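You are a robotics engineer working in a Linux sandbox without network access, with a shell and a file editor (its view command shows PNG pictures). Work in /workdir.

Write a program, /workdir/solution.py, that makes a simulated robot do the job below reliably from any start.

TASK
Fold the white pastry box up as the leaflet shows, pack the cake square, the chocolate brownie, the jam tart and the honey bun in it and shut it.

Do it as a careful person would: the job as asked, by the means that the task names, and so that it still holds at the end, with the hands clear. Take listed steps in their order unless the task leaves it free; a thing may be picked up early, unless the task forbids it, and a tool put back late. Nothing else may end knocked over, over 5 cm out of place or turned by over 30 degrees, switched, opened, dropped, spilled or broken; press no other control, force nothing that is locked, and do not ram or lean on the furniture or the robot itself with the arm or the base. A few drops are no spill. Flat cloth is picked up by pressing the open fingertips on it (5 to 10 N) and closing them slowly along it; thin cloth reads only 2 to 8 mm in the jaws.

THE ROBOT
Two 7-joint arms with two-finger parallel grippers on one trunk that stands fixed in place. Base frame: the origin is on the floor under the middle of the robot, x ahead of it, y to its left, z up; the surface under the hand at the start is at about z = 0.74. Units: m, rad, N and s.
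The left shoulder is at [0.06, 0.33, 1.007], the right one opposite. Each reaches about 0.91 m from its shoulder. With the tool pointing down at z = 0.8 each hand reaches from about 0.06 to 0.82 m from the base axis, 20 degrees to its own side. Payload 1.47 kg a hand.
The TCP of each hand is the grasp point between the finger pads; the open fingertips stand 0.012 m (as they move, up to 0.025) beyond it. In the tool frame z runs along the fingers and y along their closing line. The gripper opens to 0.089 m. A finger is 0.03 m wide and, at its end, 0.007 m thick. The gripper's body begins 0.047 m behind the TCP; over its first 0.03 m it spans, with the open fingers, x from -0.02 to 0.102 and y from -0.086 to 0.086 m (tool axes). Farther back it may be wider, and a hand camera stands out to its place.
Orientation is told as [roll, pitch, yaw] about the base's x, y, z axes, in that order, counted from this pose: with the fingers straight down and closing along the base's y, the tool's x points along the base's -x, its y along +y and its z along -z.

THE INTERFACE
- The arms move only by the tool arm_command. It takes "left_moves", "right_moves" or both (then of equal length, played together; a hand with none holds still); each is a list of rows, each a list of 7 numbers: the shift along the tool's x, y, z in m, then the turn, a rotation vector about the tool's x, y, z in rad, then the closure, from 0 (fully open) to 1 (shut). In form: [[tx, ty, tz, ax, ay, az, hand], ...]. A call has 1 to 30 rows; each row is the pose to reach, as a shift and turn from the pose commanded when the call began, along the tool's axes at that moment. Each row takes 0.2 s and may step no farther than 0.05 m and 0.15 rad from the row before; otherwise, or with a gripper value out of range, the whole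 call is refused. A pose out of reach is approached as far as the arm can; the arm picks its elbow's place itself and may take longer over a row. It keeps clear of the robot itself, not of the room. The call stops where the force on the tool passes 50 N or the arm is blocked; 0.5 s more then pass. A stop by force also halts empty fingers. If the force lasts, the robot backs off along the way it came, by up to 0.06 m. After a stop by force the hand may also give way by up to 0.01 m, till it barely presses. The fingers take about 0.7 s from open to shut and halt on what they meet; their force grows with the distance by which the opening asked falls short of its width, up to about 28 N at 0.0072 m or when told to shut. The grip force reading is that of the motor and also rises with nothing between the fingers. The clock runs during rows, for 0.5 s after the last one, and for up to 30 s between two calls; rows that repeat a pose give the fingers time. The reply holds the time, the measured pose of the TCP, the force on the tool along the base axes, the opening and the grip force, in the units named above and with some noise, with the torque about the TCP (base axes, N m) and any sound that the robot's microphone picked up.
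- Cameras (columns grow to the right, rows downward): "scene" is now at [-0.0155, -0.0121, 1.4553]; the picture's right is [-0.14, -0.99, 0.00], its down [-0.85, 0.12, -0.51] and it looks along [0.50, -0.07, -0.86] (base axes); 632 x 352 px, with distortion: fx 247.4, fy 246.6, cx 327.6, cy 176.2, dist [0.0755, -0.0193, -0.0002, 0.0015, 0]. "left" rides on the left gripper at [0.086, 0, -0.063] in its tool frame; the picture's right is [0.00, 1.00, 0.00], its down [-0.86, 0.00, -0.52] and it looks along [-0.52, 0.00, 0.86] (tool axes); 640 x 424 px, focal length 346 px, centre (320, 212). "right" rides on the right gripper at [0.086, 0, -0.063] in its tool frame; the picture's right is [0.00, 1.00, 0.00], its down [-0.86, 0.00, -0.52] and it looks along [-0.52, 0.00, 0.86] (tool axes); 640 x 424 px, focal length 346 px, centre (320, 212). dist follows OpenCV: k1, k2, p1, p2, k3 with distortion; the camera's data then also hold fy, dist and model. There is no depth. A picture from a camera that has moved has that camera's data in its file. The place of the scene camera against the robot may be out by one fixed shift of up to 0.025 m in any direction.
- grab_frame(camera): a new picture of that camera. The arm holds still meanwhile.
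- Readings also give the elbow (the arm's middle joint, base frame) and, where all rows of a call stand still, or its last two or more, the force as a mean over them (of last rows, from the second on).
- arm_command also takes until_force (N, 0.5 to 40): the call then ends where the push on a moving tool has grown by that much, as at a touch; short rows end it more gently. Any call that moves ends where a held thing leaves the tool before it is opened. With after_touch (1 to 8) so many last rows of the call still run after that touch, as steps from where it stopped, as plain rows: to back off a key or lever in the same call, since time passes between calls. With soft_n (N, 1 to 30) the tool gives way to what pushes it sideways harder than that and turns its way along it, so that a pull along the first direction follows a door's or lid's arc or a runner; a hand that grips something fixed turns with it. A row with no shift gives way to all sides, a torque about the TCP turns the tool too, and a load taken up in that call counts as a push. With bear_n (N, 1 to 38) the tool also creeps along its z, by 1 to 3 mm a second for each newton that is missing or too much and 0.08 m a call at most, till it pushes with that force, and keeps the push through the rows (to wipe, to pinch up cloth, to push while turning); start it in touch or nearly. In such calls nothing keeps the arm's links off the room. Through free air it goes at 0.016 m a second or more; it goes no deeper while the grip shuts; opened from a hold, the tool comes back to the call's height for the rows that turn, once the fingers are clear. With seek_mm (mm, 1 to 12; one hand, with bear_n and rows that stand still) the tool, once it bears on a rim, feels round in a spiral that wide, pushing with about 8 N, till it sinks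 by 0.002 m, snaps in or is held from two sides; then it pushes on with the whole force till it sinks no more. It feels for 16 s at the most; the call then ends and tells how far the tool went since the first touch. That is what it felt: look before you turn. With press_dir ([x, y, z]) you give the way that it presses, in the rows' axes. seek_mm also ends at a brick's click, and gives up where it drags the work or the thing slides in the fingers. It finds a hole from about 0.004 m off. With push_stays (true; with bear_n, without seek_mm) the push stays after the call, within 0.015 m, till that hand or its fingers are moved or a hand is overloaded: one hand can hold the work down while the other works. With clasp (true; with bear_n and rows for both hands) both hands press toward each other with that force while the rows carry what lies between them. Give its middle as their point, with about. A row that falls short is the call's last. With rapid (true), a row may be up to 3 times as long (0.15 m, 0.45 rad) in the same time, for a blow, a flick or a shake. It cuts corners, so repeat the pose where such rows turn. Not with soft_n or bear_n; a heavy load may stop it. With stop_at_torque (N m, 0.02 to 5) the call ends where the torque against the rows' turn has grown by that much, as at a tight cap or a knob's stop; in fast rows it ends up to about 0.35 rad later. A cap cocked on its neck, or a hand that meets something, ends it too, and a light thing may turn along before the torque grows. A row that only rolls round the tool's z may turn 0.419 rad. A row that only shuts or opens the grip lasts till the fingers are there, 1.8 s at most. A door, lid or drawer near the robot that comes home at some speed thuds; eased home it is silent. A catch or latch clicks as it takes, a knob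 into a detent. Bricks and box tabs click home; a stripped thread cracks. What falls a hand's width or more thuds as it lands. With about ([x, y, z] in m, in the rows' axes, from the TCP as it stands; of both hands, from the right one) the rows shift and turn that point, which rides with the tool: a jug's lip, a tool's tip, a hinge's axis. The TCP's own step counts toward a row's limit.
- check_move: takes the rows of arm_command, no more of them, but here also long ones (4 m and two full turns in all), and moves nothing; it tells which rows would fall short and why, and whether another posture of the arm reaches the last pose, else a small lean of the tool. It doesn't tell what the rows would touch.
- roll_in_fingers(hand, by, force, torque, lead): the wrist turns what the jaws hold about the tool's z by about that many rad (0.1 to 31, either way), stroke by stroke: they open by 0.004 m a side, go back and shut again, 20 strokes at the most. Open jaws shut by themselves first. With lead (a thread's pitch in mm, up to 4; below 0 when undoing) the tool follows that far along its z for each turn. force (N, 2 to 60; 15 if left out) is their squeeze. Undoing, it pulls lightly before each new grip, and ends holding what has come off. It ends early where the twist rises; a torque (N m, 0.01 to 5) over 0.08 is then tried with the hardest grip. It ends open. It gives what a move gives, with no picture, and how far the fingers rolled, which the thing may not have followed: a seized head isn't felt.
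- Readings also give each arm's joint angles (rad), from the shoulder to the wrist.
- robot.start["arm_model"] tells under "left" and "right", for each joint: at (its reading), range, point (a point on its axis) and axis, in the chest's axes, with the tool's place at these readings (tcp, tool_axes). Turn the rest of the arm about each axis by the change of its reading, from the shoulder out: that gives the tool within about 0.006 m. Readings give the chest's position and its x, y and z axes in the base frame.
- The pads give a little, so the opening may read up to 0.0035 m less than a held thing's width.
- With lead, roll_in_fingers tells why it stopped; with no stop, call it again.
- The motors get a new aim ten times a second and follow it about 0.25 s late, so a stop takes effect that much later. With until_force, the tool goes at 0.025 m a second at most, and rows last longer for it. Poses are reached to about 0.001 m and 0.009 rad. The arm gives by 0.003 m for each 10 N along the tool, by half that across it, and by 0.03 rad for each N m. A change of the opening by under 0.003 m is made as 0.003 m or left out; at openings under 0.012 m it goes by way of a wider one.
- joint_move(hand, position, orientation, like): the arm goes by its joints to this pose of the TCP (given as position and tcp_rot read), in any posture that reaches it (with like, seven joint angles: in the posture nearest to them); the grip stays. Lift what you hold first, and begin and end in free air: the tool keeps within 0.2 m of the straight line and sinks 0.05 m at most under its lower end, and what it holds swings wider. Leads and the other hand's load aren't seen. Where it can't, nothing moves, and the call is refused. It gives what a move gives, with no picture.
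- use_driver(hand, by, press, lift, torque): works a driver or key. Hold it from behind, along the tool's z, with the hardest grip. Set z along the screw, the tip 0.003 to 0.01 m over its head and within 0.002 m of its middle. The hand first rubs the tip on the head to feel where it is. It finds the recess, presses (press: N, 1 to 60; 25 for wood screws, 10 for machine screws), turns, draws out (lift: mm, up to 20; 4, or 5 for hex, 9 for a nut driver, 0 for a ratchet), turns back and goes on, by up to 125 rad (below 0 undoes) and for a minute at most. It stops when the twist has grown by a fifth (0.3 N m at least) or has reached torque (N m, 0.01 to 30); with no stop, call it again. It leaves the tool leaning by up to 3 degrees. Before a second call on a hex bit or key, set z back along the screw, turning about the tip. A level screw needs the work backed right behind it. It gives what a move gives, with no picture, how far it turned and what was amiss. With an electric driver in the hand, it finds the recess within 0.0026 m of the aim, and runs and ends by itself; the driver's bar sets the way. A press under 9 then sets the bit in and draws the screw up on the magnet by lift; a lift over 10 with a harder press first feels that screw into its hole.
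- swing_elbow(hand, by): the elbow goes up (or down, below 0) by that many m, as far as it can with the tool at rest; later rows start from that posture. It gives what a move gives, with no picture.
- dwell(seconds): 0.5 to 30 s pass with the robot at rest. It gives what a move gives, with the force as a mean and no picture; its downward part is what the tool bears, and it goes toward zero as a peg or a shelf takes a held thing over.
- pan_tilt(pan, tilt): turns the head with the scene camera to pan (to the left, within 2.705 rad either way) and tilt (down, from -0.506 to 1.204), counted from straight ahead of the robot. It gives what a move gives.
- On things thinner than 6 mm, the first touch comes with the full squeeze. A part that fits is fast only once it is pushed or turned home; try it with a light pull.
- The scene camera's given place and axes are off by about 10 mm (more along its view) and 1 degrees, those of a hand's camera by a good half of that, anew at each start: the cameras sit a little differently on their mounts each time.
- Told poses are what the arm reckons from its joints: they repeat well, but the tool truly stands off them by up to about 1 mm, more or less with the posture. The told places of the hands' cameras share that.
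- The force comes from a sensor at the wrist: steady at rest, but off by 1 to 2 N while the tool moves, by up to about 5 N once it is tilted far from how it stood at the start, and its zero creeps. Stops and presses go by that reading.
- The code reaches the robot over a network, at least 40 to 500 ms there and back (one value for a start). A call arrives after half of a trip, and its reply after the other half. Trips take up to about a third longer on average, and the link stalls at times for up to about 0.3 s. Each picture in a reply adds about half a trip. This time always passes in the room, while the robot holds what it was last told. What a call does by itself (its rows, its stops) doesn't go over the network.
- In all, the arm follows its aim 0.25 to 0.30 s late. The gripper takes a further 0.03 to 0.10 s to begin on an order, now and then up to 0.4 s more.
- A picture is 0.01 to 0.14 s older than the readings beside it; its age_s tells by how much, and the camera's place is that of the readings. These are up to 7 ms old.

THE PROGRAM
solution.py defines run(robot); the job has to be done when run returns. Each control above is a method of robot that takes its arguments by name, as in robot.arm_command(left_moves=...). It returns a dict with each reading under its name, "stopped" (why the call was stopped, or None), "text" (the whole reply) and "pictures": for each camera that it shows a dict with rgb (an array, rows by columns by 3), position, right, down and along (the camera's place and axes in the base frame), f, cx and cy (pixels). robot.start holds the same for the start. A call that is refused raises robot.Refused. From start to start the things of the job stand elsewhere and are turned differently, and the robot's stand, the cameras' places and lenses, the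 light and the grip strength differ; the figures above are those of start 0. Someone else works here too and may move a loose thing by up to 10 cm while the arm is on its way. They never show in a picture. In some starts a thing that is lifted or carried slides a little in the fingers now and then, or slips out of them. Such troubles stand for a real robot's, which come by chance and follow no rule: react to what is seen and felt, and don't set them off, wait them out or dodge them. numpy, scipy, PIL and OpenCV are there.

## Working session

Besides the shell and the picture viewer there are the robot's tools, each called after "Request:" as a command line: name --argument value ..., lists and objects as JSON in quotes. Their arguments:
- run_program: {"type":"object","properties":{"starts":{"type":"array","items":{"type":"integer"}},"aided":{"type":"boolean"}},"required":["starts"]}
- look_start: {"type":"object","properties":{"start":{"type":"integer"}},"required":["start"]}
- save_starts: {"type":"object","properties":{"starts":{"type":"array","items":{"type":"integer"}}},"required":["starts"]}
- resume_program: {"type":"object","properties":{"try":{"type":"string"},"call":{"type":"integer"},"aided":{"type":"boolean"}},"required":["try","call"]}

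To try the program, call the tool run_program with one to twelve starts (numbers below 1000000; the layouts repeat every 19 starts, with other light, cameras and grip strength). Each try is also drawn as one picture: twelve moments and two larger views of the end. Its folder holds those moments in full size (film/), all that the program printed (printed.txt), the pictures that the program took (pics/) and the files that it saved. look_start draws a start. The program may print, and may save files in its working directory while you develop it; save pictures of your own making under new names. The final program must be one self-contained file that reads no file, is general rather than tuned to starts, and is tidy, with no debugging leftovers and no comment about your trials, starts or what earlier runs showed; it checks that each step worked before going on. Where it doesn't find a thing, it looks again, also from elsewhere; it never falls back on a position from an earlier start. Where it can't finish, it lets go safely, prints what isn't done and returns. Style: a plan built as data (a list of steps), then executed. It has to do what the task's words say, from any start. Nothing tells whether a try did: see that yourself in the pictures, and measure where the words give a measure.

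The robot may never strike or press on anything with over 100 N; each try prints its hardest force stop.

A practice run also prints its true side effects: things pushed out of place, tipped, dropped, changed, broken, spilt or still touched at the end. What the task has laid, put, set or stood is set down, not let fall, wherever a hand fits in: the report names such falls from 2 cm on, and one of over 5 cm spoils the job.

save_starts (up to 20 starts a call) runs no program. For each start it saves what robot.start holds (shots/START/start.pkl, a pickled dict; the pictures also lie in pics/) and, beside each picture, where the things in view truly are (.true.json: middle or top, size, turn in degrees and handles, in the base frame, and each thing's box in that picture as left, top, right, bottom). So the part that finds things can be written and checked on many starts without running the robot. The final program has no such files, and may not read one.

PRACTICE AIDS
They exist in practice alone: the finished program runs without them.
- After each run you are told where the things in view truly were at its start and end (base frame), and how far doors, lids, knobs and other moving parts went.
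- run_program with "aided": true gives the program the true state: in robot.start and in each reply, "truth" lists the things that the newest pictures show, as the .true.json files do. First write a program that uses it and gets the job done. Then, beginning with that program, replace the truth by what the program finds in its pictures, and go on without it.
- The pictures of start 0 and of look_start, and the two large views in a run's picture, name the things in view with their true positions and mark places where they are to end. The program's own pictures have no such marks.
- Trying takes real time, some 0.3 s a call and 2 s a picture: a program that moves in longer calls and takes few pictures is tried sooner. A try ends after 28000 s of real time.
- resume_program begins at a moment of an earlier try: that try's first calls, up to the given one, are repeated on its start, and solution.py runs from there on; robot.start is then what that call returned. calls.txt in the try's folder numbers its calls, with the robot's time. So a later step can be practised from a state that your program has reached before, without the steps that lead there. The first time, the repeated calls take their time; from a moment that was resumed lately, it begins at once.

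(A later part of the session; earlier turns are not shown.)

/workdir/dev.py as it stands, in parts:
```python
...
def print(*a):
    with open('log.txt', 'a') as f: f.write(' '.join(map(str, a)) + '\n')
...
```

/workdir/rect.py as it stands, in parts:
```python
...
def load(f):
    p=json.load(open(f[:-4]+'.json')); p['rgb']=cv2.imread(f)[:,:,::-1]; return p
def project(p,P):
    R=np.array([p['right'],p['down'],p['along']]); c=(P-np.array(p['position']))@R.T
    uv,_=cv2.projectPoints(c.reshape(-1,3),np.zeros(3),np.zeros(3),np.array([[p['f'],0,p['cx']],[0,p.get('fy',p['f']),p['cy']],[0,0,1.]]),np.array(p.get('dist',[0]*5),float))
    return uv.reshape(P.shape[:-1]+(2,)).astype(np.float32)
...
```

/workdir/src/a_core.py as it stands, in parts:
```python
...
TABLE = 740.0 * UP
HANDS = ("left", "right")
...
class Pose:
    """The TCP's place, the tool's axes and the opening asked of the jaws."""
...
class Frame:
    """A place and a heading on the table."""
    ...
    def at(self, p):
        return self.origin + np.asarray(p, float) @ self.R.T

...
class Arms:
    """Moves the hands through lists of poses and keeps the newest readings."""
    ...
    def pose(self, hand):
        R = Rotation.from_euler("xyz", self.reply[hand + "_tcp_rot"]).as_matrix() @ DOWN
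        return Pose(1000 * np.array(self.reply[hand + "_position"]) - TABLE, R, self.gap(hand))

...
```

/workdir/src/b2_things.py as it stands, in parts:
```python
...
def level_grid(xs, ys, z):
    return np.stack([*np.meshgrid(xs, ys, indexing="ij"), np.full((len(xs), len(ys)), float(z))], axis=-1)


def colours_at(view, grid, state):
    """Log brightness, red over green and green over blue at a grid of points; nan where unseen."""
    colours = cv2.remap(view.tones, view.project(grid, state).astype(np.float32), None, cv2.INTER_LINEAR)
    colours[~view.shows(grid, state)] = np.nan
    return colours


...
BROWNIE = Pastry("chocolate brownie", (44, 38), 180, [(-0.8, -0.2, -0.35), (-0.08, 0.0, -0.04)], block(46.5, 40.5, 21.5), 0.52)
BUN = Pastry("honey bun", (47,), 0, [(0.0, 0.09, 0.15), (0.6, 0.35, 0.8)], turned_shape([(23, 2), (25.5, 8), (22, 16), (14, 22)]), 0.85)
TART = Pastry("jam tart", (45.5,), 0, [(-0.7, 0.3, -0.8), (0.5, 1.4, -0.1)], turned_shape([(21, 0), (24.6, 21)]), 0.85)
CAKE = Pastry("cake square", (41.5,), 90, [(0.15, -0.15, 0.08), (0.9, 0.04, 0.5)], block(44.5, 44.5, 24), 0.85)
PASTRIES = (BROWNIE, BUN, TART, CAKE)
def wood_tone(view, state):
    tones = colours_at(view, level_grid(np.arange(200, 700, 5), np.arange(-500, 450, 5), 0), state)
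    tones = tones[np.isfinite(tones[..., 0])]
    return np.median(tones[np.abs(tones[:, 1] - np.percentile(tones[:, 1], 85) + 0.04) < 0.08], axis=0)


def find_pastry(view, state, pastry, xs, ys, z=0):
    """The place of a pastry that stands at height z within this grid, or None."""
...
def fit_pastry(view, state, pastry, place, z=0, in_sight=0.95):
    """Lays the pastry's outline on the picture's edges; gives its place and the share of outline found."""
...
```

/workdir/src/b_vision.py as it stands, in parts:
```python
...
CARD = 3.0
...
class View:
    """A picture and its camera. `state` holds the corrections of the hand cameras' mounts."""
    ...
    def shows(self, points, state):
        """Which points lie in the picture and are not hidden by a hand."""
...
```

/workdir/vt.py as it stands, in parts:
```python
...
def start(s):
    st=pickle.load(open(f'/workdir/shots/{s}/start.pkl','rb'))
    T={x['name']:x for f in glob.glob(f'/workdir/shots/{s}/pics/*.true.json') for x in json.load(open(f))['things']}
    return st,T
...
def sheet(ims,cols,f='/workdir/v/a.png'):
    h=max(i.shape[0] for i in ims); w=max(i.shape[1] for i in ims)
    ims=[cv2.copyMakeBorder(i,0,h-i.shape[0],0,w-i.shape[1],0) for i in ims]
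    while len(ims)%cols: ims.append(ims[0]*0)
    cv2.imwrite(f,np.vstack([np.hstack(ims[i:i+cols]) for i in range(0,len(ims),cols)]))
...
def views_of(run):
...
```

```bash
cd /workdir && W=130 ./lg 059_start6 | cut -c1-700
```

```text
== 0 find the blank and the table's edge @ 0 t=0.0 edge 210.72254069369276 3.0 leaflet [ 514.7 -118.2 0. ] -7.0 x=318 y=-3 yaw=-5 | true x=318 y=-4 yaw=-5
1@11 places {'choc': array([-44., -2.]), 'hone': array([ 0., -1.]), 'jam ': array([ 0., -2.]), 'cake': array([-0., -2.])}
2@13 true x=318 y=-4 yaw=-5 | err y=1.8 true x=334 y=-55 yaw=0 | err true x=334 y=-55 yaw=2 | err 
3@30 true ns=76 bw=3 x=334 y=-51 yaw=3 | err y=1.7
4@43 true fs=77 x=333 y=-51 yaw=2 | err 
5@53 true fs=76 nbe=92 x=336 y=-51 yaw=2 | err 
6@64 true fs=76 fbe=90 nbe=92 x=337 y=-51 yaw=2 | err 
7@75 !! the arm was stopped: stopped in row 2 (right hand): the force on the tool passed its limit at 50 N (the readings are from aft true fs=76 fbe=90 nbe=92 x=333 y=-51 yaw=2 | err true fs=75 ffe=91 fbe=90 nbe=92 x=334 y=-49 yaw=2 | err 
8@96 !! the arm was stopped: stopped in row 3 (right hand): the force on the tool passed its limit at 51 N (the readings are from aft true fs=75 ffe=91 fbe=90 nbe=92 x=335 y=-49 yaw=2 | err !! the arm was stopped: stopped in row 3 (right hand): the force on the tool passed its limit at 50 N (the readings are from aft true fs=75 ffe=91 fbe=90 nbe=92 x=337 y=-49 yaw=2 | err true fs=75 ffe=91 nfe=91 fbe=90 nbe=92 x=338 y=-48 yaw=2 | err nfe=11.6
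9@126 true fs=77 ffe=90 nfe=90 fbe=90 nbe=92 fw=17 x=337 y=-47 yaw=2 | err nfe=13.3
10@134 true ns=73 ffe=90 nfe=91 fbe=90 nbe=92 fw=46 wt=48 bw=3 x=338 y=-49 yaw=0 | err nfe=13.2
11@147 true fs=92 ns=91 ffe=90 nfe=90 fbe=88 nbe=89 fw=89 wt=90 iw=89 bw=3 x=336 y=-51 yaw=-1 | err nfe=14.2
12@172 true fs=90 ns=91 ffe=90 nfe=90 nbe=91 fw=89 wt=90 iw=89 x=335 y=-52 yaw=-1 | err nfe=15.0
13@180 true fs=90 ns=91 ffe=90 nfe=90 fw=89 wt=89 iw=90 fw=63 flap=65 x=352 y=-51 yaw=0 | err nfe=15.4
14@201 true fs=90 ns=91 ffe=90 nfe=90 fw=89 wt=89 iw=90 fw=91 nw=92 flap=64 x=353 y=-52 yaw=0 | err nfe=15.4
15@215 !! the chocolate brownie is not seen in the tray !! the chocolate brownie is not seen in the tray !! the chocolate brownie is not seen in the tray !! the chocolate brownie is not seen in the tray FAILED Failed(Failed('the chocolate brownie is not seen in the tray')) !! dev
end 276 fs=90 ns=91 ffe=90 nfe=90 fbe=89 nbe=91 fw=89 wt=89 iw=90 bw=24 fw=91 nw=92 flap=64 x=353 y=-52 yaw=0
```

```bash
cd /workdir && for r in 055_start6 058_start6; do grep -B1 -E 'force' runs/$r/log.txt | grep -v '^--' | sed -E 's/stops so far.*//' | cut -c1-200 | head -12; done; cat sim.py | head -60; python3 - <<'E'
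import pickle
for s in range(19):
    try: st=pickle.load(open(f'/workdir/shots/{s}/start.pkl','rb'))
    except Exception as e: print(s,e); continue
print([k for k in st])
E
```

```text
   14 drag_to_edge:16 L[9,64,99]F[0,0,0]g0/22 R[9,-220,100]F[0,0,0]g0/22  d[1,-1]+0 
   15 drag_to_edge:17 L[9,64,3]F[0,0,1]g0/23 R[10,-219,3]F[-1,0,2]g6/0  d[2,-2]+0 
  !! the arm was stopped: stopped in row 6 (right hand): the force on the tool passed its limit at 50 N (the readings are from after the stop); the commanded pose is now the measured one
   15 drag_to_edge:17 L[35,60,5]F[0,0,0]g0/23 R[35,-220,6]F[0,0,0]g0/22  d[1,-1]+0 
   16 drag_to_edge:18 L[42,24,3]F[0,0,0]g0/23 R[54,-255,3]F[0,0,0]g0/21  d[14,-35]+2 
  !! the arm was stopped: stopped in row 10 (left hand): the force on the tool passed its limit at 50 N (the readings are from after the stop); the commanded pose is now the measured one
   108 fold_ear:19 L[-123,127,84]F[0,0,0]g0/23  d[1,1]-0 
   109 fold_ear:20 L[-85,127,29]F[0,-1,-1]g0/0  d[18,-12]-9 
  !! the arm was stopped: stopped in row 8 (left hand): the force on the tool passed its limit at 55 N (the readings are from after the stop); the commanded pose is now the measured one
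# dry run on all layouts: python3 sim.py [starts] ; V=1 prints joints
import os,sys,pickle,json,glob,numpy as np
for f in('a_core.py','b_vision.py','b2_things.py','c_job.py','d_plan.py'): exec(compile(open('/workdir/src/'+f).read(),f,'exec'))
sind,cosd=sin,cos
exec(open('/workdir/geom.py').read().split('def leaflet')[0])
class M:
    def __init__(s,q): s.p=(q.p+TABLE)/1000; s.R=q.R; s.grip=1-q.gap/OPEN
LIM=float(os.environ.get('LIM',8)); STEPS=eval(os.environ.get('STEPS','range(99)'))
def dry(s):
    st=pickle.load(open(f'/workdir/shots/{s}/start.pkl','rb'))
    T={x['name']:x for f in glob.glob(f'/workdir/shots/{s}/pics/*.true.json') for x in json.load(open(f))['things']}
    b=T['white pastry box']; edge={6:205,16:205,17:205,9:255,0:226,11:256,7:305,15:305,18:305,12:305,1:255,2:255,3:255,13:255,4:205,5:205,8:205,10:225,14:255}[s]
    l=T.get('box leaflet') or dict(yaw=-90,centre=[edge/1000+0.42,b['centre'][1]-0.05])
    n=np.array([cos(l['yaw']+90),sin(l['yaw']+90)]); leaf=np.r_[np.array(l['centre'][:2])-0.0965*n,0.74],n
    leaf1=leaf; l2=T.get('t-shirt leaflet') or dict(centre=[edge/1000+0.484,0.25]); leaf2=np.array([l2['centre'][0]-0.0965,l2['centre'][1],0.74]),np.array([1.,0]); pk=ROOM
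    K={h:Kin(h,st) for h in HANDS}; Q={h:st[h+'_joint angles'] for h in HANDS}; out=[]; cnt=[0,0]
    class R: start=st; Refused=KeyError
    job=Job(R); A=job.arms
    def send(batch,options):
        nonlocal Q
        Q,msg=clearance(K,Q,{h:M(q) for h,q in A.aim.items()},{h:[M(q) for q in r] for h,r in batch.items()},leaf)
        msg=' '.join(m for m in msg.split() if float(m.split('=')[1].split('@')[0])<LIM)
        f=sys._getframe(2)
        while f.f_code.co_name in('travel','bear','ease_off','hold_down'): f=f.f_back
        if (msg or os.environ.get('V')) and cur in STEPS: out.append(f'{cur}.{f.f_code.co_name[:10]}:{f.f_lineno-f.f_code.co_firstlineno} {msg} '+' '.join(h[0]+str(np.round(Q[h],2).tolist()) for h in batch if os.environ.get('V')))
        for h,r in batch.items(): A.aim[h]=r[-1]; A.reply[h+'_joint angles']=Q[h]
        A.clicks+=1
        cnt[0]+=1; cnt[1]+=len(r); return len(r)
    A.unwind=lambda h:0; A.send=send; A.pose=lambda h:A.aim[h]; A.gap=lambda h:3; job.view=lambda c:None; job.fit=lambda v,f:True
    G=globals(); pose=dict(x=b['centre'][0]*1000,y=b['centre'][1]*1000,yaw=b['yaw']%360-180)
    G['find_blank']=lambda j: j.state.update(pose); G['search_place']=G['refine']=lambda v,s,*a:s; G['support']=lambda *a:(500,500)
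    G['find_wood_edge']=lambda v,s,xs,ys,w:(Frame(edge,0,0) if w else Frame(*leaf[0][:2]*1000,l['yaw']+90),1)
    G['find_pastry']=lambda v,s,p,*a,**k: job.places.get(p.name) or Frame(T[p.name]['centre'][0]*1000,T[p.name]['centre'][1]*1000,T[p.name]['yaw']+90)
    G['held_offset']=lambda *a:np.zeros(3); A.grip=lambda h:2; A.reply=dict(A.reply); G['Failed']=KeyboardInterrupt
    if os.path.exists('/workdir/simhooks.py'): exec(open('/workdir/simhooks.py').read(),G,locals())
    for cur,step in enumerate(PLAN):
        if cur>max(STEPS): break
        if step.act is pack: leaf=leaf2; pl=job.places[step.args[0].name]; g=best_grip(job,step.args[0],60); out.append(f'[{g.yaw:.0f} r{finger_room(job,step.args[0],g,step.args[0].grips[0]+16):.0f} s{finger_room(job,step.args[0],free_spot(job,*step.args,step.args[0].grips[0]+10),step.args[0].grips[0]+10):.0f}]') if os.environ.get('P') else 0
        else: leaf=leaf1
        carry_out(job,step)
        if cur==14: pk=job.box
        if cur==2: work=job.box
    return f"## {s} edge {edge} box {pose['x']:.0f},{pose['y']:.0f} work y {work.y:.0f} pack {pk.x:.0f},{pk.y:.0f} leaf {leaf[0][0]:.3f} calls,rows {cnt}\n   "+('\n   ' if os.environ.get('V') else '; ').join(out)
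if __name__=='__main__':
    from multiprocessing import Pool
    with Pool(2) as p:
        for r in p.imap(dry,[int(a) for a in sys.argv[1:]] or range(19)): print(r,flush=True)
['stopped', 'text', 'time', 'left_position', 'left_tcp_rot', 'left_contact_force', 'left_moment', 'left_finger_gap', 'left_gripper_force', 'left_joint angles', 'left_elbow', 'right_position', 'right_tcp_rot', 'right_contact_force', 'right_moment', 'right_finger_gap', 'right_gripper_force', 'right_joint angles', 'right_elbow', 'chest position', 'chest axes', 'head pan, tilt', 'pictures', 'arm_model']
```

```bash
cd /workdir && cat > t12.py <<'E'
# t12.py RUN tag [i0:i1] : sheet of the views with this tag
from vt import *
D=[d for d in views_of(sys.argv[1]) if d['tag'] in sys.argv[2].split(',')]
a,b=map(int,sys.argv[3].split(':')) if len(sys.argv)>3 else (0,6)
print([(d['n'],d['tag']) for d in D])
ims=[]
for d in D[a:b]:
    im=np.ascontiguousarray(d['view'].rgb[:,:,::-1]); cv2.putText(im,str(d['n']),(5,20),0,0.7,(0,255,0),2); ims.append(im)
sheet(ims,2)
E
python3 t12.py 059_start6 1,15 0:6
```

```text
[(13, '1'), (217, '15'), (220, '15'), (223, '15'), (225, '15'), (228, '15'), (231, '15'), (233, '15'), (237, '15'), (240, '15'), (242, '15'), (245, '15'), (248, '15'), (250, '15'), (253, '15'), (256, '15'), (258, '15'), (261, '15'), (264, '15'), (266, '15'), (269, '15'), (272, '15'), (274, '15')]
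```

View /workdir/v/a.png

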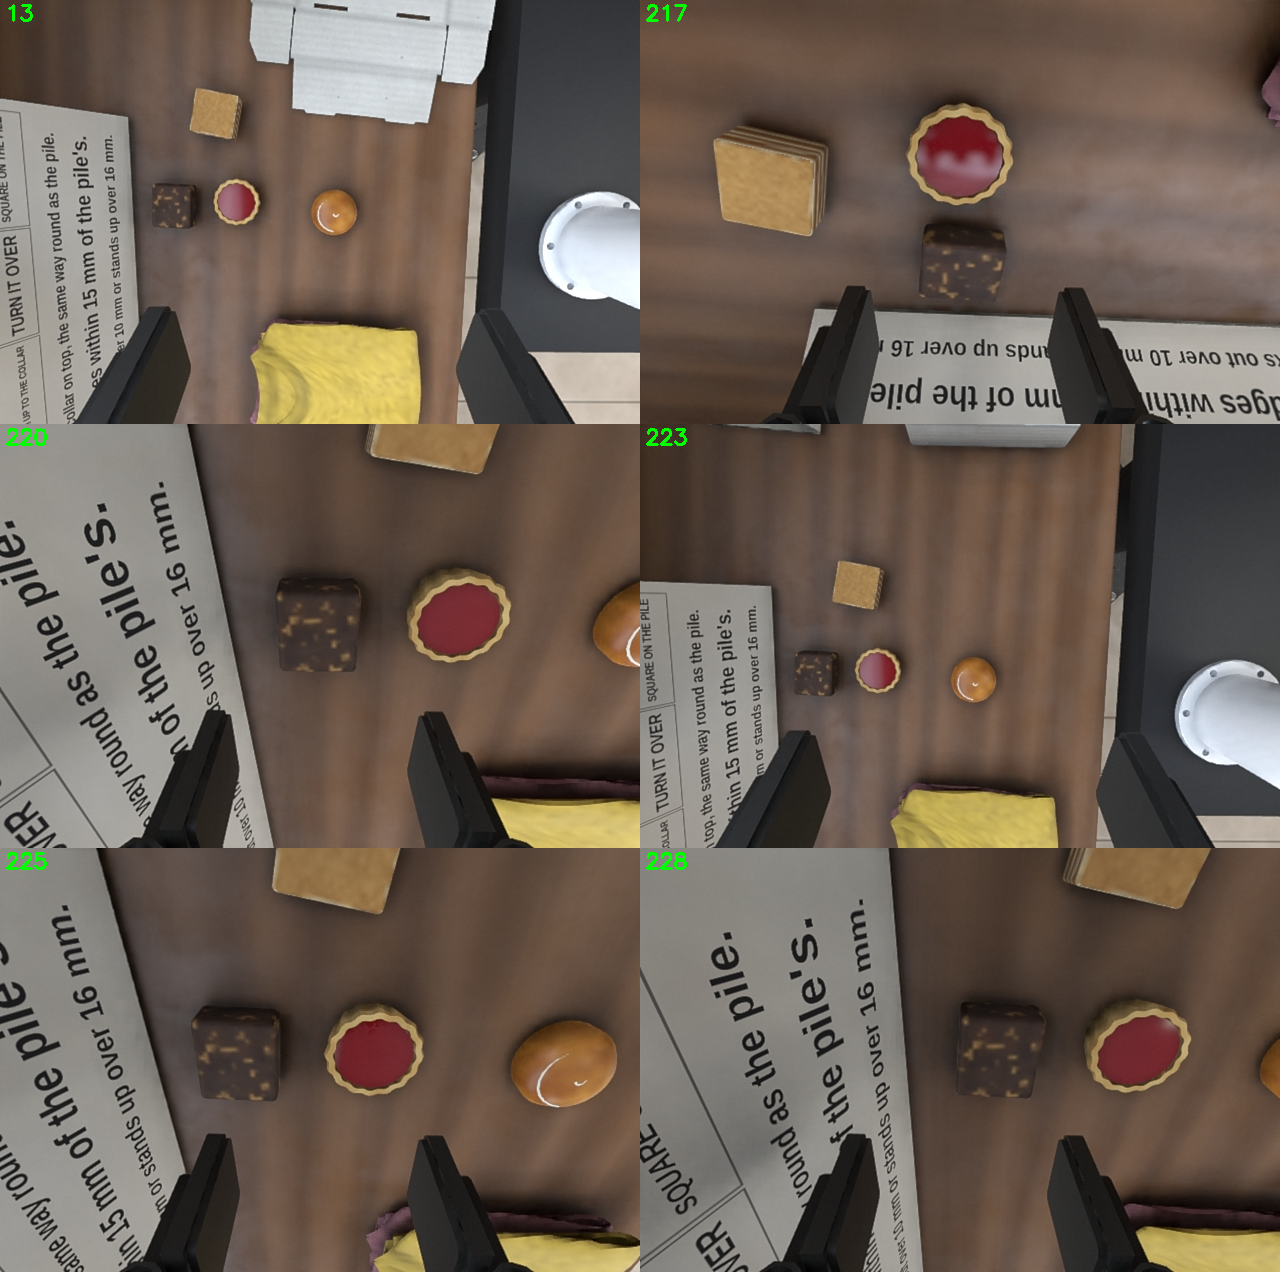

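```bash
cd /workdir && cat > pset.py <<'E'
# builds /workdir/v/pset.pkl: all views with pastries in sight
from vt import *
out=[]
for r in sorted(glob.glob('runs/*/views.pkl')):
    run=r.split('/')[1]
    try: D=views_of(run)
    except Exception as e: print(run,e); continue
    st=None
    try:
        with open(f'runs/{run}/jobs.pkl','rb') as f:
            while True:
                try: st=pickle.load(f)[2]['state']
                except EOFError: break
    except FileNotFoundError: pass
    if st is None or not any(isinstance(k,tuple) for k in st): st=None
    for d in D:
        if d['cam']!='left' or not (d['tag'] in('1','15','16','17','18','tray') or d['tag'].startswith(('zon','held','past','hov'))): continue
        T={p.name:(np.array(d['all'][p.name]['centre'])*1000-TABLE,d['all'][p.name]['yaw'],p.name in d['truth']) for p in PASTRIES if p.name in d['all']}
        if T: out.append(dict(run=run,n=d['n'],tag=d['tag'],pic=dict(d['pic'],rgb=cv2.imencode('.png',d['pic']['rgb'])[1]),hands=[(h.p,h.R,h.gap) for h in d['view'].hands],T=T,st=st and {k:v for k,v in st.items() if isinstance(k,tuple)},box=d['true']))
pickle.dump(out,open('v/pset.pkl','wb'))
from collections import Counter
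print(Counter((o['run'],o['st'] is not None) for o in out)); print(Counter(o['tag'] for o in out))
E
python3 pset.py; ls shots; cat t6.py | head -30
```

```text
Counter({('059_start7', True): 51, ('059_start6', True): 23, ('058_start16', True): 21, ('059_start12', True): 21, ('054_start17', False): 8, ('053_start17', True): 3, ('052_start0', False): 1, ('052_start11', False): 1, ('052_start16', False): 1, ('052_start9', False): 1, ('055_start16', True): 1, ('055_start6', True): 1, ('055_start7', True): 1, ('058_start17', True): 1, ('058_start6', True): 1, ('058_start7', True): 1, ('059_start0', True): 1})
Counter({'18': 36, '15': 29, '1': 12, 'tray': 12, '16': 7, 'heldchocolate brownie': 7, 'heldhoney bun': 7, 'heldjam tart': 7, 'heldcake square': 7, '17': 6, 'zone': 4, 'hovchocolate brownie': 1, 'hovhoney bun': 1, 'hovjam tart': 1, 'hovcake square': 1})
0
1
10
11
12
13
14
15
16
17
18
2
3
4
5
6
7
8
9
from vt import *
np.set_printoptions(precision=2); ims=[]
for s in (16,9,0,11):
    D=views_of(f'052_start{s}'); V,st=calib(D)
    for p in PASTRIES:
      t=D[6]['all'][p.name]; c=np.array(t['centre'])*1000-TABLE; o=[]
      for d in [D[6]]+[d for d in D if d['tag']==p.name]:
        v=d['view']; w=wood_tone(v,st); T=(colours_at(v,level_grid(c[0]+np.arange(-12,13),c[1]+np.arange(-12,13),20),st)-w).reshape(-1,3)
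        o+=[w,np.percentile(T,(15,50,85),axis=0).T.round(2).tolist()]
      if p in (BROWNIE,BUN): print(s,p.name[:4],*o)
```

Request:
save_starts --starts '[19,20,21,22,23,24,25,26,27,28,29,30,31,32,33,34,35,36,37,38]'

```text
shots/19: start.pkl, pics/000_scene.true.json, pics/000_right.true.json, pics/000_left.true.json
shots/20: start.pkl, pics/000_scene.true.json, pics/000_right.true.json, pics/000_left.true.json
shots/21: start.pkl, pics/000_scene.true.json, pics/000_right.true.json, pics/000_left.true.json
shots/22: start.pkl, pics/000_scene.true.json, pics/000_right.true.json, pics/000_left.true.json
shots/23: start.pkl, pics/000_scene.true.json, pics/000_right.true.json, pics/000_left.true.json
shots/24: start.pkl, pics/000_scene.true.json, pics/000_right.true.json, pics/000_left.true.json
shots/25: start.pkl, pics/000_scene.true.json, pics/000_right.true.json, pics/000_left.true.json
shots/26: start.pkl, pics/000_scene.true.json, pics/000_right.true.json, pics/000_left.true.json
shots/27: start.pkl, pics/000_scene.true.json, pics/000_right.true.json, pics/000_left.true.json
shots/28: start.pkl, pics/000_scene.true.json, pics/000_right.true.json, pics/000_left.true.json
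shots/29: start.pkl, pics/000_scene.true.json, pics/000_right.true.json, pics/000_left.true.json
shots/30: start.pkl, pics/000_scene.true.json, pics/000_right.true.json, pics/000_left.true.json
shots/31: start.pkl, pics/000_scene.true.json, pics/000_right.true.json, pics/000_left.true.json
shots/32: start.pkl, pics/000_scene.true.json, pics/000_right.true.json, pics/000_left.true.json
shots/33: start.pkl, pics/000_scene.true.json, pics/000_right.true.json, pics/000_left.true.json
shots/34: start.pkl, pics/000_scene.true.json, pics/000_right.true.json, pics/000_left.true.json
shots/35: start.pkl, pics/000_scene.true.json, pics/000_right.true.json, pics/000_left.true.json
shots/36: start.pkl, pics/000_scene.true.json, pics/000_right.true.json, pics/000_left.true.json
shots/37: start.pkl, pics/000_scene.true.json, pics/000_right.true.json, pics/000_left.true.json
shots/38: start.pkl, pics/000_scene.true.json, pics/000_right.true.json, pics/000_left.true.json
```

```bash
cd /workdir && cat t7.py | head -30; ls shots/0 shots/0/pics
```

```text
from vt import *
for p in PASTRIES:
    print(p.name, {tuple(np.round(np.array(start(s)[1][p.name]['size'])*1000).astype(int).tolist()) for s in range(19)})
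for s in (0,5,6,12,14,18):
    print(s,[(n,np.round(np.array(t['centre'])*1000).astype(int).tolist(),np.round(np.array(t['size'])*1000).astype(int).tolist()) for n,t in start(s)[1].items() if 'box' not in n and n not in [p.name for p in PASTRIES]])
D=views_of('054*'); J=pickle.load(open('runs/053_start17/jobs.pkl','rb'))
with open('runs/053_start17/jobs.pkl','rb') as f:
    for _ in range(16): st=pickle.load(f)[2]['state']
for d in D:
    p=[q for q in PASTRIES if q.name in d['tag']][0]; q=d['view'].hands[0]; tip=q.p+q.R[:,2]*tip_reach(q.gap)
    z=tip[2]-8
    pl,sh=fit_pastry(d['view'],st,p,Frame(*tip[:2],0),z,0.3)
    t=d['truth'][p.name]
    print(d['tag'],'inhand',(pl.origin-tip)[:2],round(sh,2),'true',(np.array(t['centre'])*1000-tip)[:2], end=' ')
    pl,sh=fit_pastry(d['view'],st,p,Frame(*tip[:2],0),0)
    print('table',(pl.origin-tip)[:2],round(pl.yaw),round(t['yaw']+90)%180,round(sh,2))
shots/0:
pics
start.pkl

shots/0/pics:
000_left.json
000_left.png
000_left.true.json
000_right.json
000_right.png
000_right.true.json
000_scene.json
000_scene.png
000_scene.true.json
```

Request:
save_starts --starts '[39,40,41,42,43,44,45,46,47,48,49,50,51,52,53,54,55,56,57,58]'

```text
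shots/39: start.pkl, pics/000_scene.true.json, pics/000_right.true.json, pics/000_left.true.json
shots/40: start.pkl, pics/000_scene.true.json, pics/000_right.true.json, pics/000_left.true.json
shots/41: start.pkl, pics/000_scene.true.json, pics/000_right.true.json, pics/000_left.true.json
shots/42: start.pkl, pics/000_scene.true.json, pics/000_right.true.json, pics/000_left.true.json
shots/43: start.pkl, pics/000_scene.true.json, pics/000_right.true.json, pics/000_left.true.json
shots/44: start.pkl, pics/000_scene.true.json, pics/000_right.true.json, pics/000_left.true.json
shots/45: start.pkl, pics/000_scene.true.json, pics/000_right.true.json, pics/000_left.true.json
shots/46: start.pkl, pics/000_scene.true.json, pics/000_right.true.json, pics/000_left.true.json
shots/47: start.pkl, pics/000_scene.true.json, pics/000_right.true.json, pics/000_left.true.json
shots/48: start.pkl, pics/000_scene.true.json, pics/000_right.true.json, pics/000_left.true.json
shots/49: start.pkl, pics/000_scene.true.json, pics/000_right.true.json, pics/000_left.true.json
shots/50: start.pkl, pics/000_scene.true.json, pics/000_right.true.json, pics/000_left.true.json
shots/51: start.pkl, pics/000_scene.true.json, pics/000_right.true.json, pics/000_left.true.json
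shots/52: start.pkl, pics/000_scene.true.json, pics/000_right.true.json, pics/000_left.true.json
shots/53: start.pkl, pics/000_scene.true.json, pics/000_right.true.json, pics/000_left.true.json
shots/54: start.pkl, pics/000_scene.true.json, pics/000_right.true.json, pics/000_left.true.json
shots/55: start.pkl, pics/000_scene.true.json, pics/000_right.true.json, pics/000_left.true.json
shots/56: start.pkl, pics/000_scene.true.json, pics/000_right.true.json, pics/000_left.true.json
shots/57: start.pkl, pics/000_scene.true.json, pics/000_right.true.json, pics/000_left.true.json
shots/58: start.pkl, pics/000_scene.true.json, pics/000_right.true.json, pics/000_left.true.json
```

```bash
cd /workdir && cat > ptest.py <<'E'
# ptest.py [names] : pastry detection on all saved views
from vt import *
from multiprocessing import Pool
def items():
    L=[]
    for o in pickle.load(open('v/pset.pkl','rb')):
        if o['tag'].startswith('held'): continue
        pic=dict(o['pic'],rgb=cv2.imdecode(o['pic']['rgb'],1))
        L.append((f"{o['run']}:{o['n']}:{o['tag']}",pic,[Pose(*h) for h in o['hands']],o['T'],o['st'] or {},o['box']))
    for s in sorted(map(int,os.listdir('shots'))):
        st,T=start(s)
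        class R: start=st
        A=Arms(R)
        L.append((f'shot{s}',st['pictures']['left'],[A.pose(h) for h in HANDS],{p.name:(np.array(T[p.name]['centre'])*1000-TABLE,T[p.name]['yaw'],True) for p in PASTRIES if p.name in T},{},None))
    return L
WANT=[p for p in PASTRIES if len(sys.argv)<2 or any(a in p.name for a in sys.argv[1:])]
def one(it):
    name,pic,H,T,st,box=it; v=View('left',pic,H); out=[]
    for p in WANT:
        if p.name not in T: continue
        c,yaw,fresh=T[p.name]
        if name.endswith('tray'): span=np.arange(-100,101,2); xs,ys,z=box['x']+span,box['y']+span,CARD
        else: xs,ys,z=np.arange(215,720,2),np.arange(-450,480,2),0
        seen=v.shows(Frame(c[0],c[1],yaw).at(p.corners*(1.1,1.1,1)),st).all() and xs[0]<c[0]<xs[-1] and ys[0]<c[1]<ys[-1]
        pl=find_pastry(v,st,p,xs,ys,z)
        e=None if pl is None else np.linalg.norm(pl.origin[:2]-c[:2])
        ey=0 if pl is None or not p.period else (pl.yaw-yaw-90+p.period/2)%p.period-p.period/2
        out.append((name,p.name,seen,e,ey,pl and pl.origin[:2].round(),c[:2].round()))
    return out
if __name__=='__main__':
    with Pool(os.cpu_count()) as P: R=sum(P.map(one,items()),[])
    for p in WANT:
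        r=[x for x in R if x[1]==p.name]
        ok=[x for x in r if x[3] is not None and x[3]<10]; miss=[x for x in r if x[2] and x[3] is None]; false=[x for x in r if x[3] is not None and x[3]>=10]
        print(p.name,'ok',len(ok),'miss',len(miss),'false',len(false),'yawbad',[(x[0],round(x[4])) for x in ok if abs(x[4])>6])
        print('  miss',[x[0] for x in miss]); print('  false',[(x[0],'seen' if x[2] else '',x[5].tolist(),x[6].tolist()) for x in false][:14])
E
nproc; time OMP_NUM_THREADS=1 python3 ptest.py
```

```text
2
chocolate brownie ok 66 miss 7 false 56 yawbad [('058_start17:13:1', 87), ('shot36', -11), ('shot43', 9), ('shot46', -86), ('shot49', -89), ('shot57', -90), ('shot58', 8)]
  miss ['059_start6:220:15', '059_start6:228:15', '059_start6:237:15', '059_start6:245:15', '059_start6:253:15', '059_start6:261:15', '059_start6:269:15']
  false [('052_start9:11:zone', 'seen', [238.0, 78.0], [449.0, 207.0]), ('055_start6:13:1', 'seen', [497.0, 286.0], [542.0, 287.0]), ('058_start16:229:16', '', [351.0, 238.0], [354.0, -237.0]), ('058_start6:13:1', 'seen', [498.0, 281.0], [542.0, 287.0]), ('059_start12:245:16', '', [699.0, 276.0], [379.0, -78.0]), ('059_start12:257:tray', 'seen', [355.0, 21.0], [379.0, -78.0]), ('059_start12:271:tray', 'seen', [354.0, 11.0], [379.0, -78.0]), ('059_start12:285:tray', 'seen', [365.0, 8.0], [379.0, -78.0]), ('059_start6:13:1', 'seen', [498.0, 284.0], [542.0, 287.0]), ('059_start6:217:15', 'seen', [556.0, 286.0], [542.0, 287.0]), ('059_start6:223:15', 'seen', [498.0, 283.0], [542.0, 287.0]), ('059_start6:225:15', 'seen', [561.0, 286.0], [542.0, 287.0]), ('059_start6:231:15', 'seen', [498.0, 283.0], [542.0, 287.0]), ('059_start6:233:15', 'seen', [563.0, 287.0], [542.0, 287.0])]
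honey bun ok 70 miss 0 false 3 yawbad []
  miss []
  false [('shot21', '', [660.0, 35.0], [342.0, 79.0]), ('shot30', 'seen', [532.0, 242.0], [523.0, 231.0]), ('shot54', 'seen', [344.0, 189.0], [344.0, 178.0])]
jam tart ok 87 miss 0 false 2 yawbad []
  miss []
  false [('shot12', 'seen', [366.0, 338.0], [379.0, 335.0]), ('shot48', 'seen', [404.0, 194.0], [416.0, 196.0])]
cake square ok 98 miss 11 false 0 yawbad []
  miss ['054_start17:235:hovcake square', '059_start7:234:18', '059_start7:241:18', '059_start7:248:18', '059_start7:262:18', '059_start7:269:18', '059_start7:276:18', '059_start7:283:18', '059_start7:290:18', '059_start7:297:18', '059_start7:304:18']
  false []
real	1m24.702s
user	2m33.835s
sys	0m0.993s
```

```bash
cd /workdir && cat > t13.py <<'E'
from ptest import *
L=items(); ims=[]
p=[q for q in PASTRIES if sys.argv[1] in q.name][0]; names=sys.argv[2:]
for name,pic,H,T,st,box in L:
    if p.name not in T or names and not any(name.startswith(n) for n in names): continue
    v=View('left',pic,H); c,yaw,_=T[p.name]
    if not v.shows(c[None],st).all(): continue
    g=level_grid(c[0]+np.arange(-50,50,0.8),c[1]+np.arange(-50,50,0.8),c[2]+9)
    im=cv2.remap(v.rgb[:,:,::-1].copy(),v.project(g,st).astype(np.float32),None,cv2.INTER_LINEAR)
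    cv2.putText(im,name.replace('_start','_')[:14],(1,10),0,0.35,(0,255,0),1); ims.append(im)
print(len(ims)); sheet(ims[-70:],10)
E
python3 t13.py brownie
```

```text
112
```

View /workdir/v/a.png

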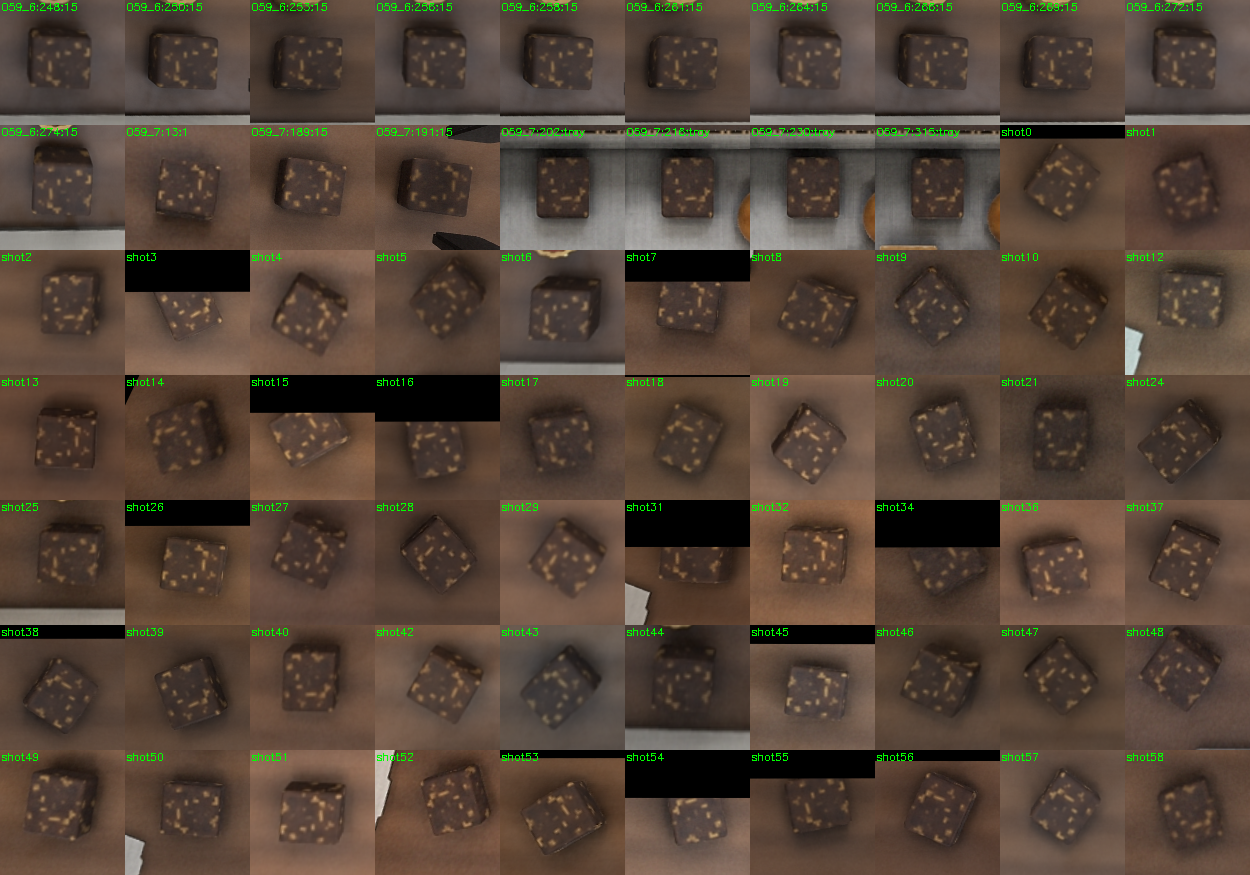

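```bash
cd /workdir && cat > t14.py <<'E'
from ptest import *
np.set_printoptions(precision=2)
L=items()
for p in (CAKE,BUN,TART,BROWNIE):
    rows=[];sh=[]
    for name,pic,H,T,st,box in L:
        if p.name not in T: continue
        v=View('left',pic,H); c,yaw,_=T[p.name]
        if not v.shows(Frame(c[0],c[1],yaw).at(p.corners*(1.1,1.1,1)),st).all(): continue
        w=wood_tone(v,st); t=np.median((colours_at(v,level_grid(c[0]+np.arange(-12,13),c[1]+np.arange(-12,13),c[2]+9),st)-w).reshape(-1,3),axis=0)
        s=fit_pastry(v,st,p,Frame(c[0],c[1],0),3 if 'tray' in name else 0)[1]
        rows.append(t); sh.append(s)
        if p is CAKE and name.startswith(('054_start17:235','059_start7:234','059_start7:232')) or np.abs(t-np.clip(t,*p.tones)).max()>0.03 and p is not CAKE: print(p.name[:5],name,w,t,round(s,2))
    print(p.name,np.percentile(rows,(0,5,50,95,100),axis=0).T.round(2).tolist(),'share',np.percentile(sh,(0,5,50,100)))
E
OMP_NUM_THREADS=1 python3 t14.py; python3 t12.py 059_start7 18 0:2 >/dev/null
```

```text
cake  054_start17:235:hovcake square [4.75 0.25 0.19] [0.38 0.01 0.25] 0.84
cake  059_start7:232:18 [4.62 0.23 0.17] [0.36 0.02 0.26] 0.97
cake  059_start7:234:18 [4.61 0.24 0.17] [-0.04  0.05  0.28] 0.97
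cake square [[-0.04, -0.03, 0.36, 0.46, 0.49], [-0.01, 0.0, 0.02, 0.05, 0.05], [0.22, 0.24, 0.26, 0.28, 0.29]] share [0.84 0.95 0.98 1.  ]
honey 054_start17:216:hovjam tart [4.86 0.24 0.18] [0.31 0.05 0.06] 0.99
honey 059_start7:206:16 [4.37 0.23 0.16] [-0.14  0.16  0.31] 0.86
honey shot49 [4.51 0.24 0.17] [0.38 0.06 0.1 ] 0.98
honey bun [[-0.14, 0.08, 0.21, 0.3, 0.41], [0.05, 0.11, 0.15, 0.18, 0.19], [0.06, 0.2, 0.32, 0.42, 0.47]] share [0.85 0.95 1.   1.  ]
jam t 059_start12:261:17 [4.79 0.16 0.18] [ 0.36  0.04 -0.19] 0.93
jam t 059_start6:231:15 [4.5  0.21 0.16] [ 0.19  0.27 -0.27] 1.0
jam t 059_start6:256:15 [4.52 0.21 0.16] [ 0.19  0.27 -0.27] 1.0
jam t 059_start6:264:15 [4.64 0.21 0.16] [ 0.19  0.27 -0.27] 1.0
jam t 059_start6:272:15 [4.6  0.21 0.16] [ 0.19  0.27 -0.27] 1.0
jam t shot48 [4.48 0.22 0.13] [ 0.38  0.09 -0.2 ] 0.96
jam tart [[-0.52, -0.39, -0.1, 0.19, 0.38], [0.04, 0.27, 0.61, 0.95, 1.0], [-0.33, -0.32, -0.27, -0.23, -0.19]] share [0.93 0.96 0.99 1.  ]
chocolate brownie [[-0.53, -0.35, -0.27, -0.19, -0.17], [-0.06, -0.05, -0.03, -0.01, 0.0], [-0.11, -0.11, -0.08, -0.05, -0.04]] share [0.55 0.57 0.73 0.98]
```

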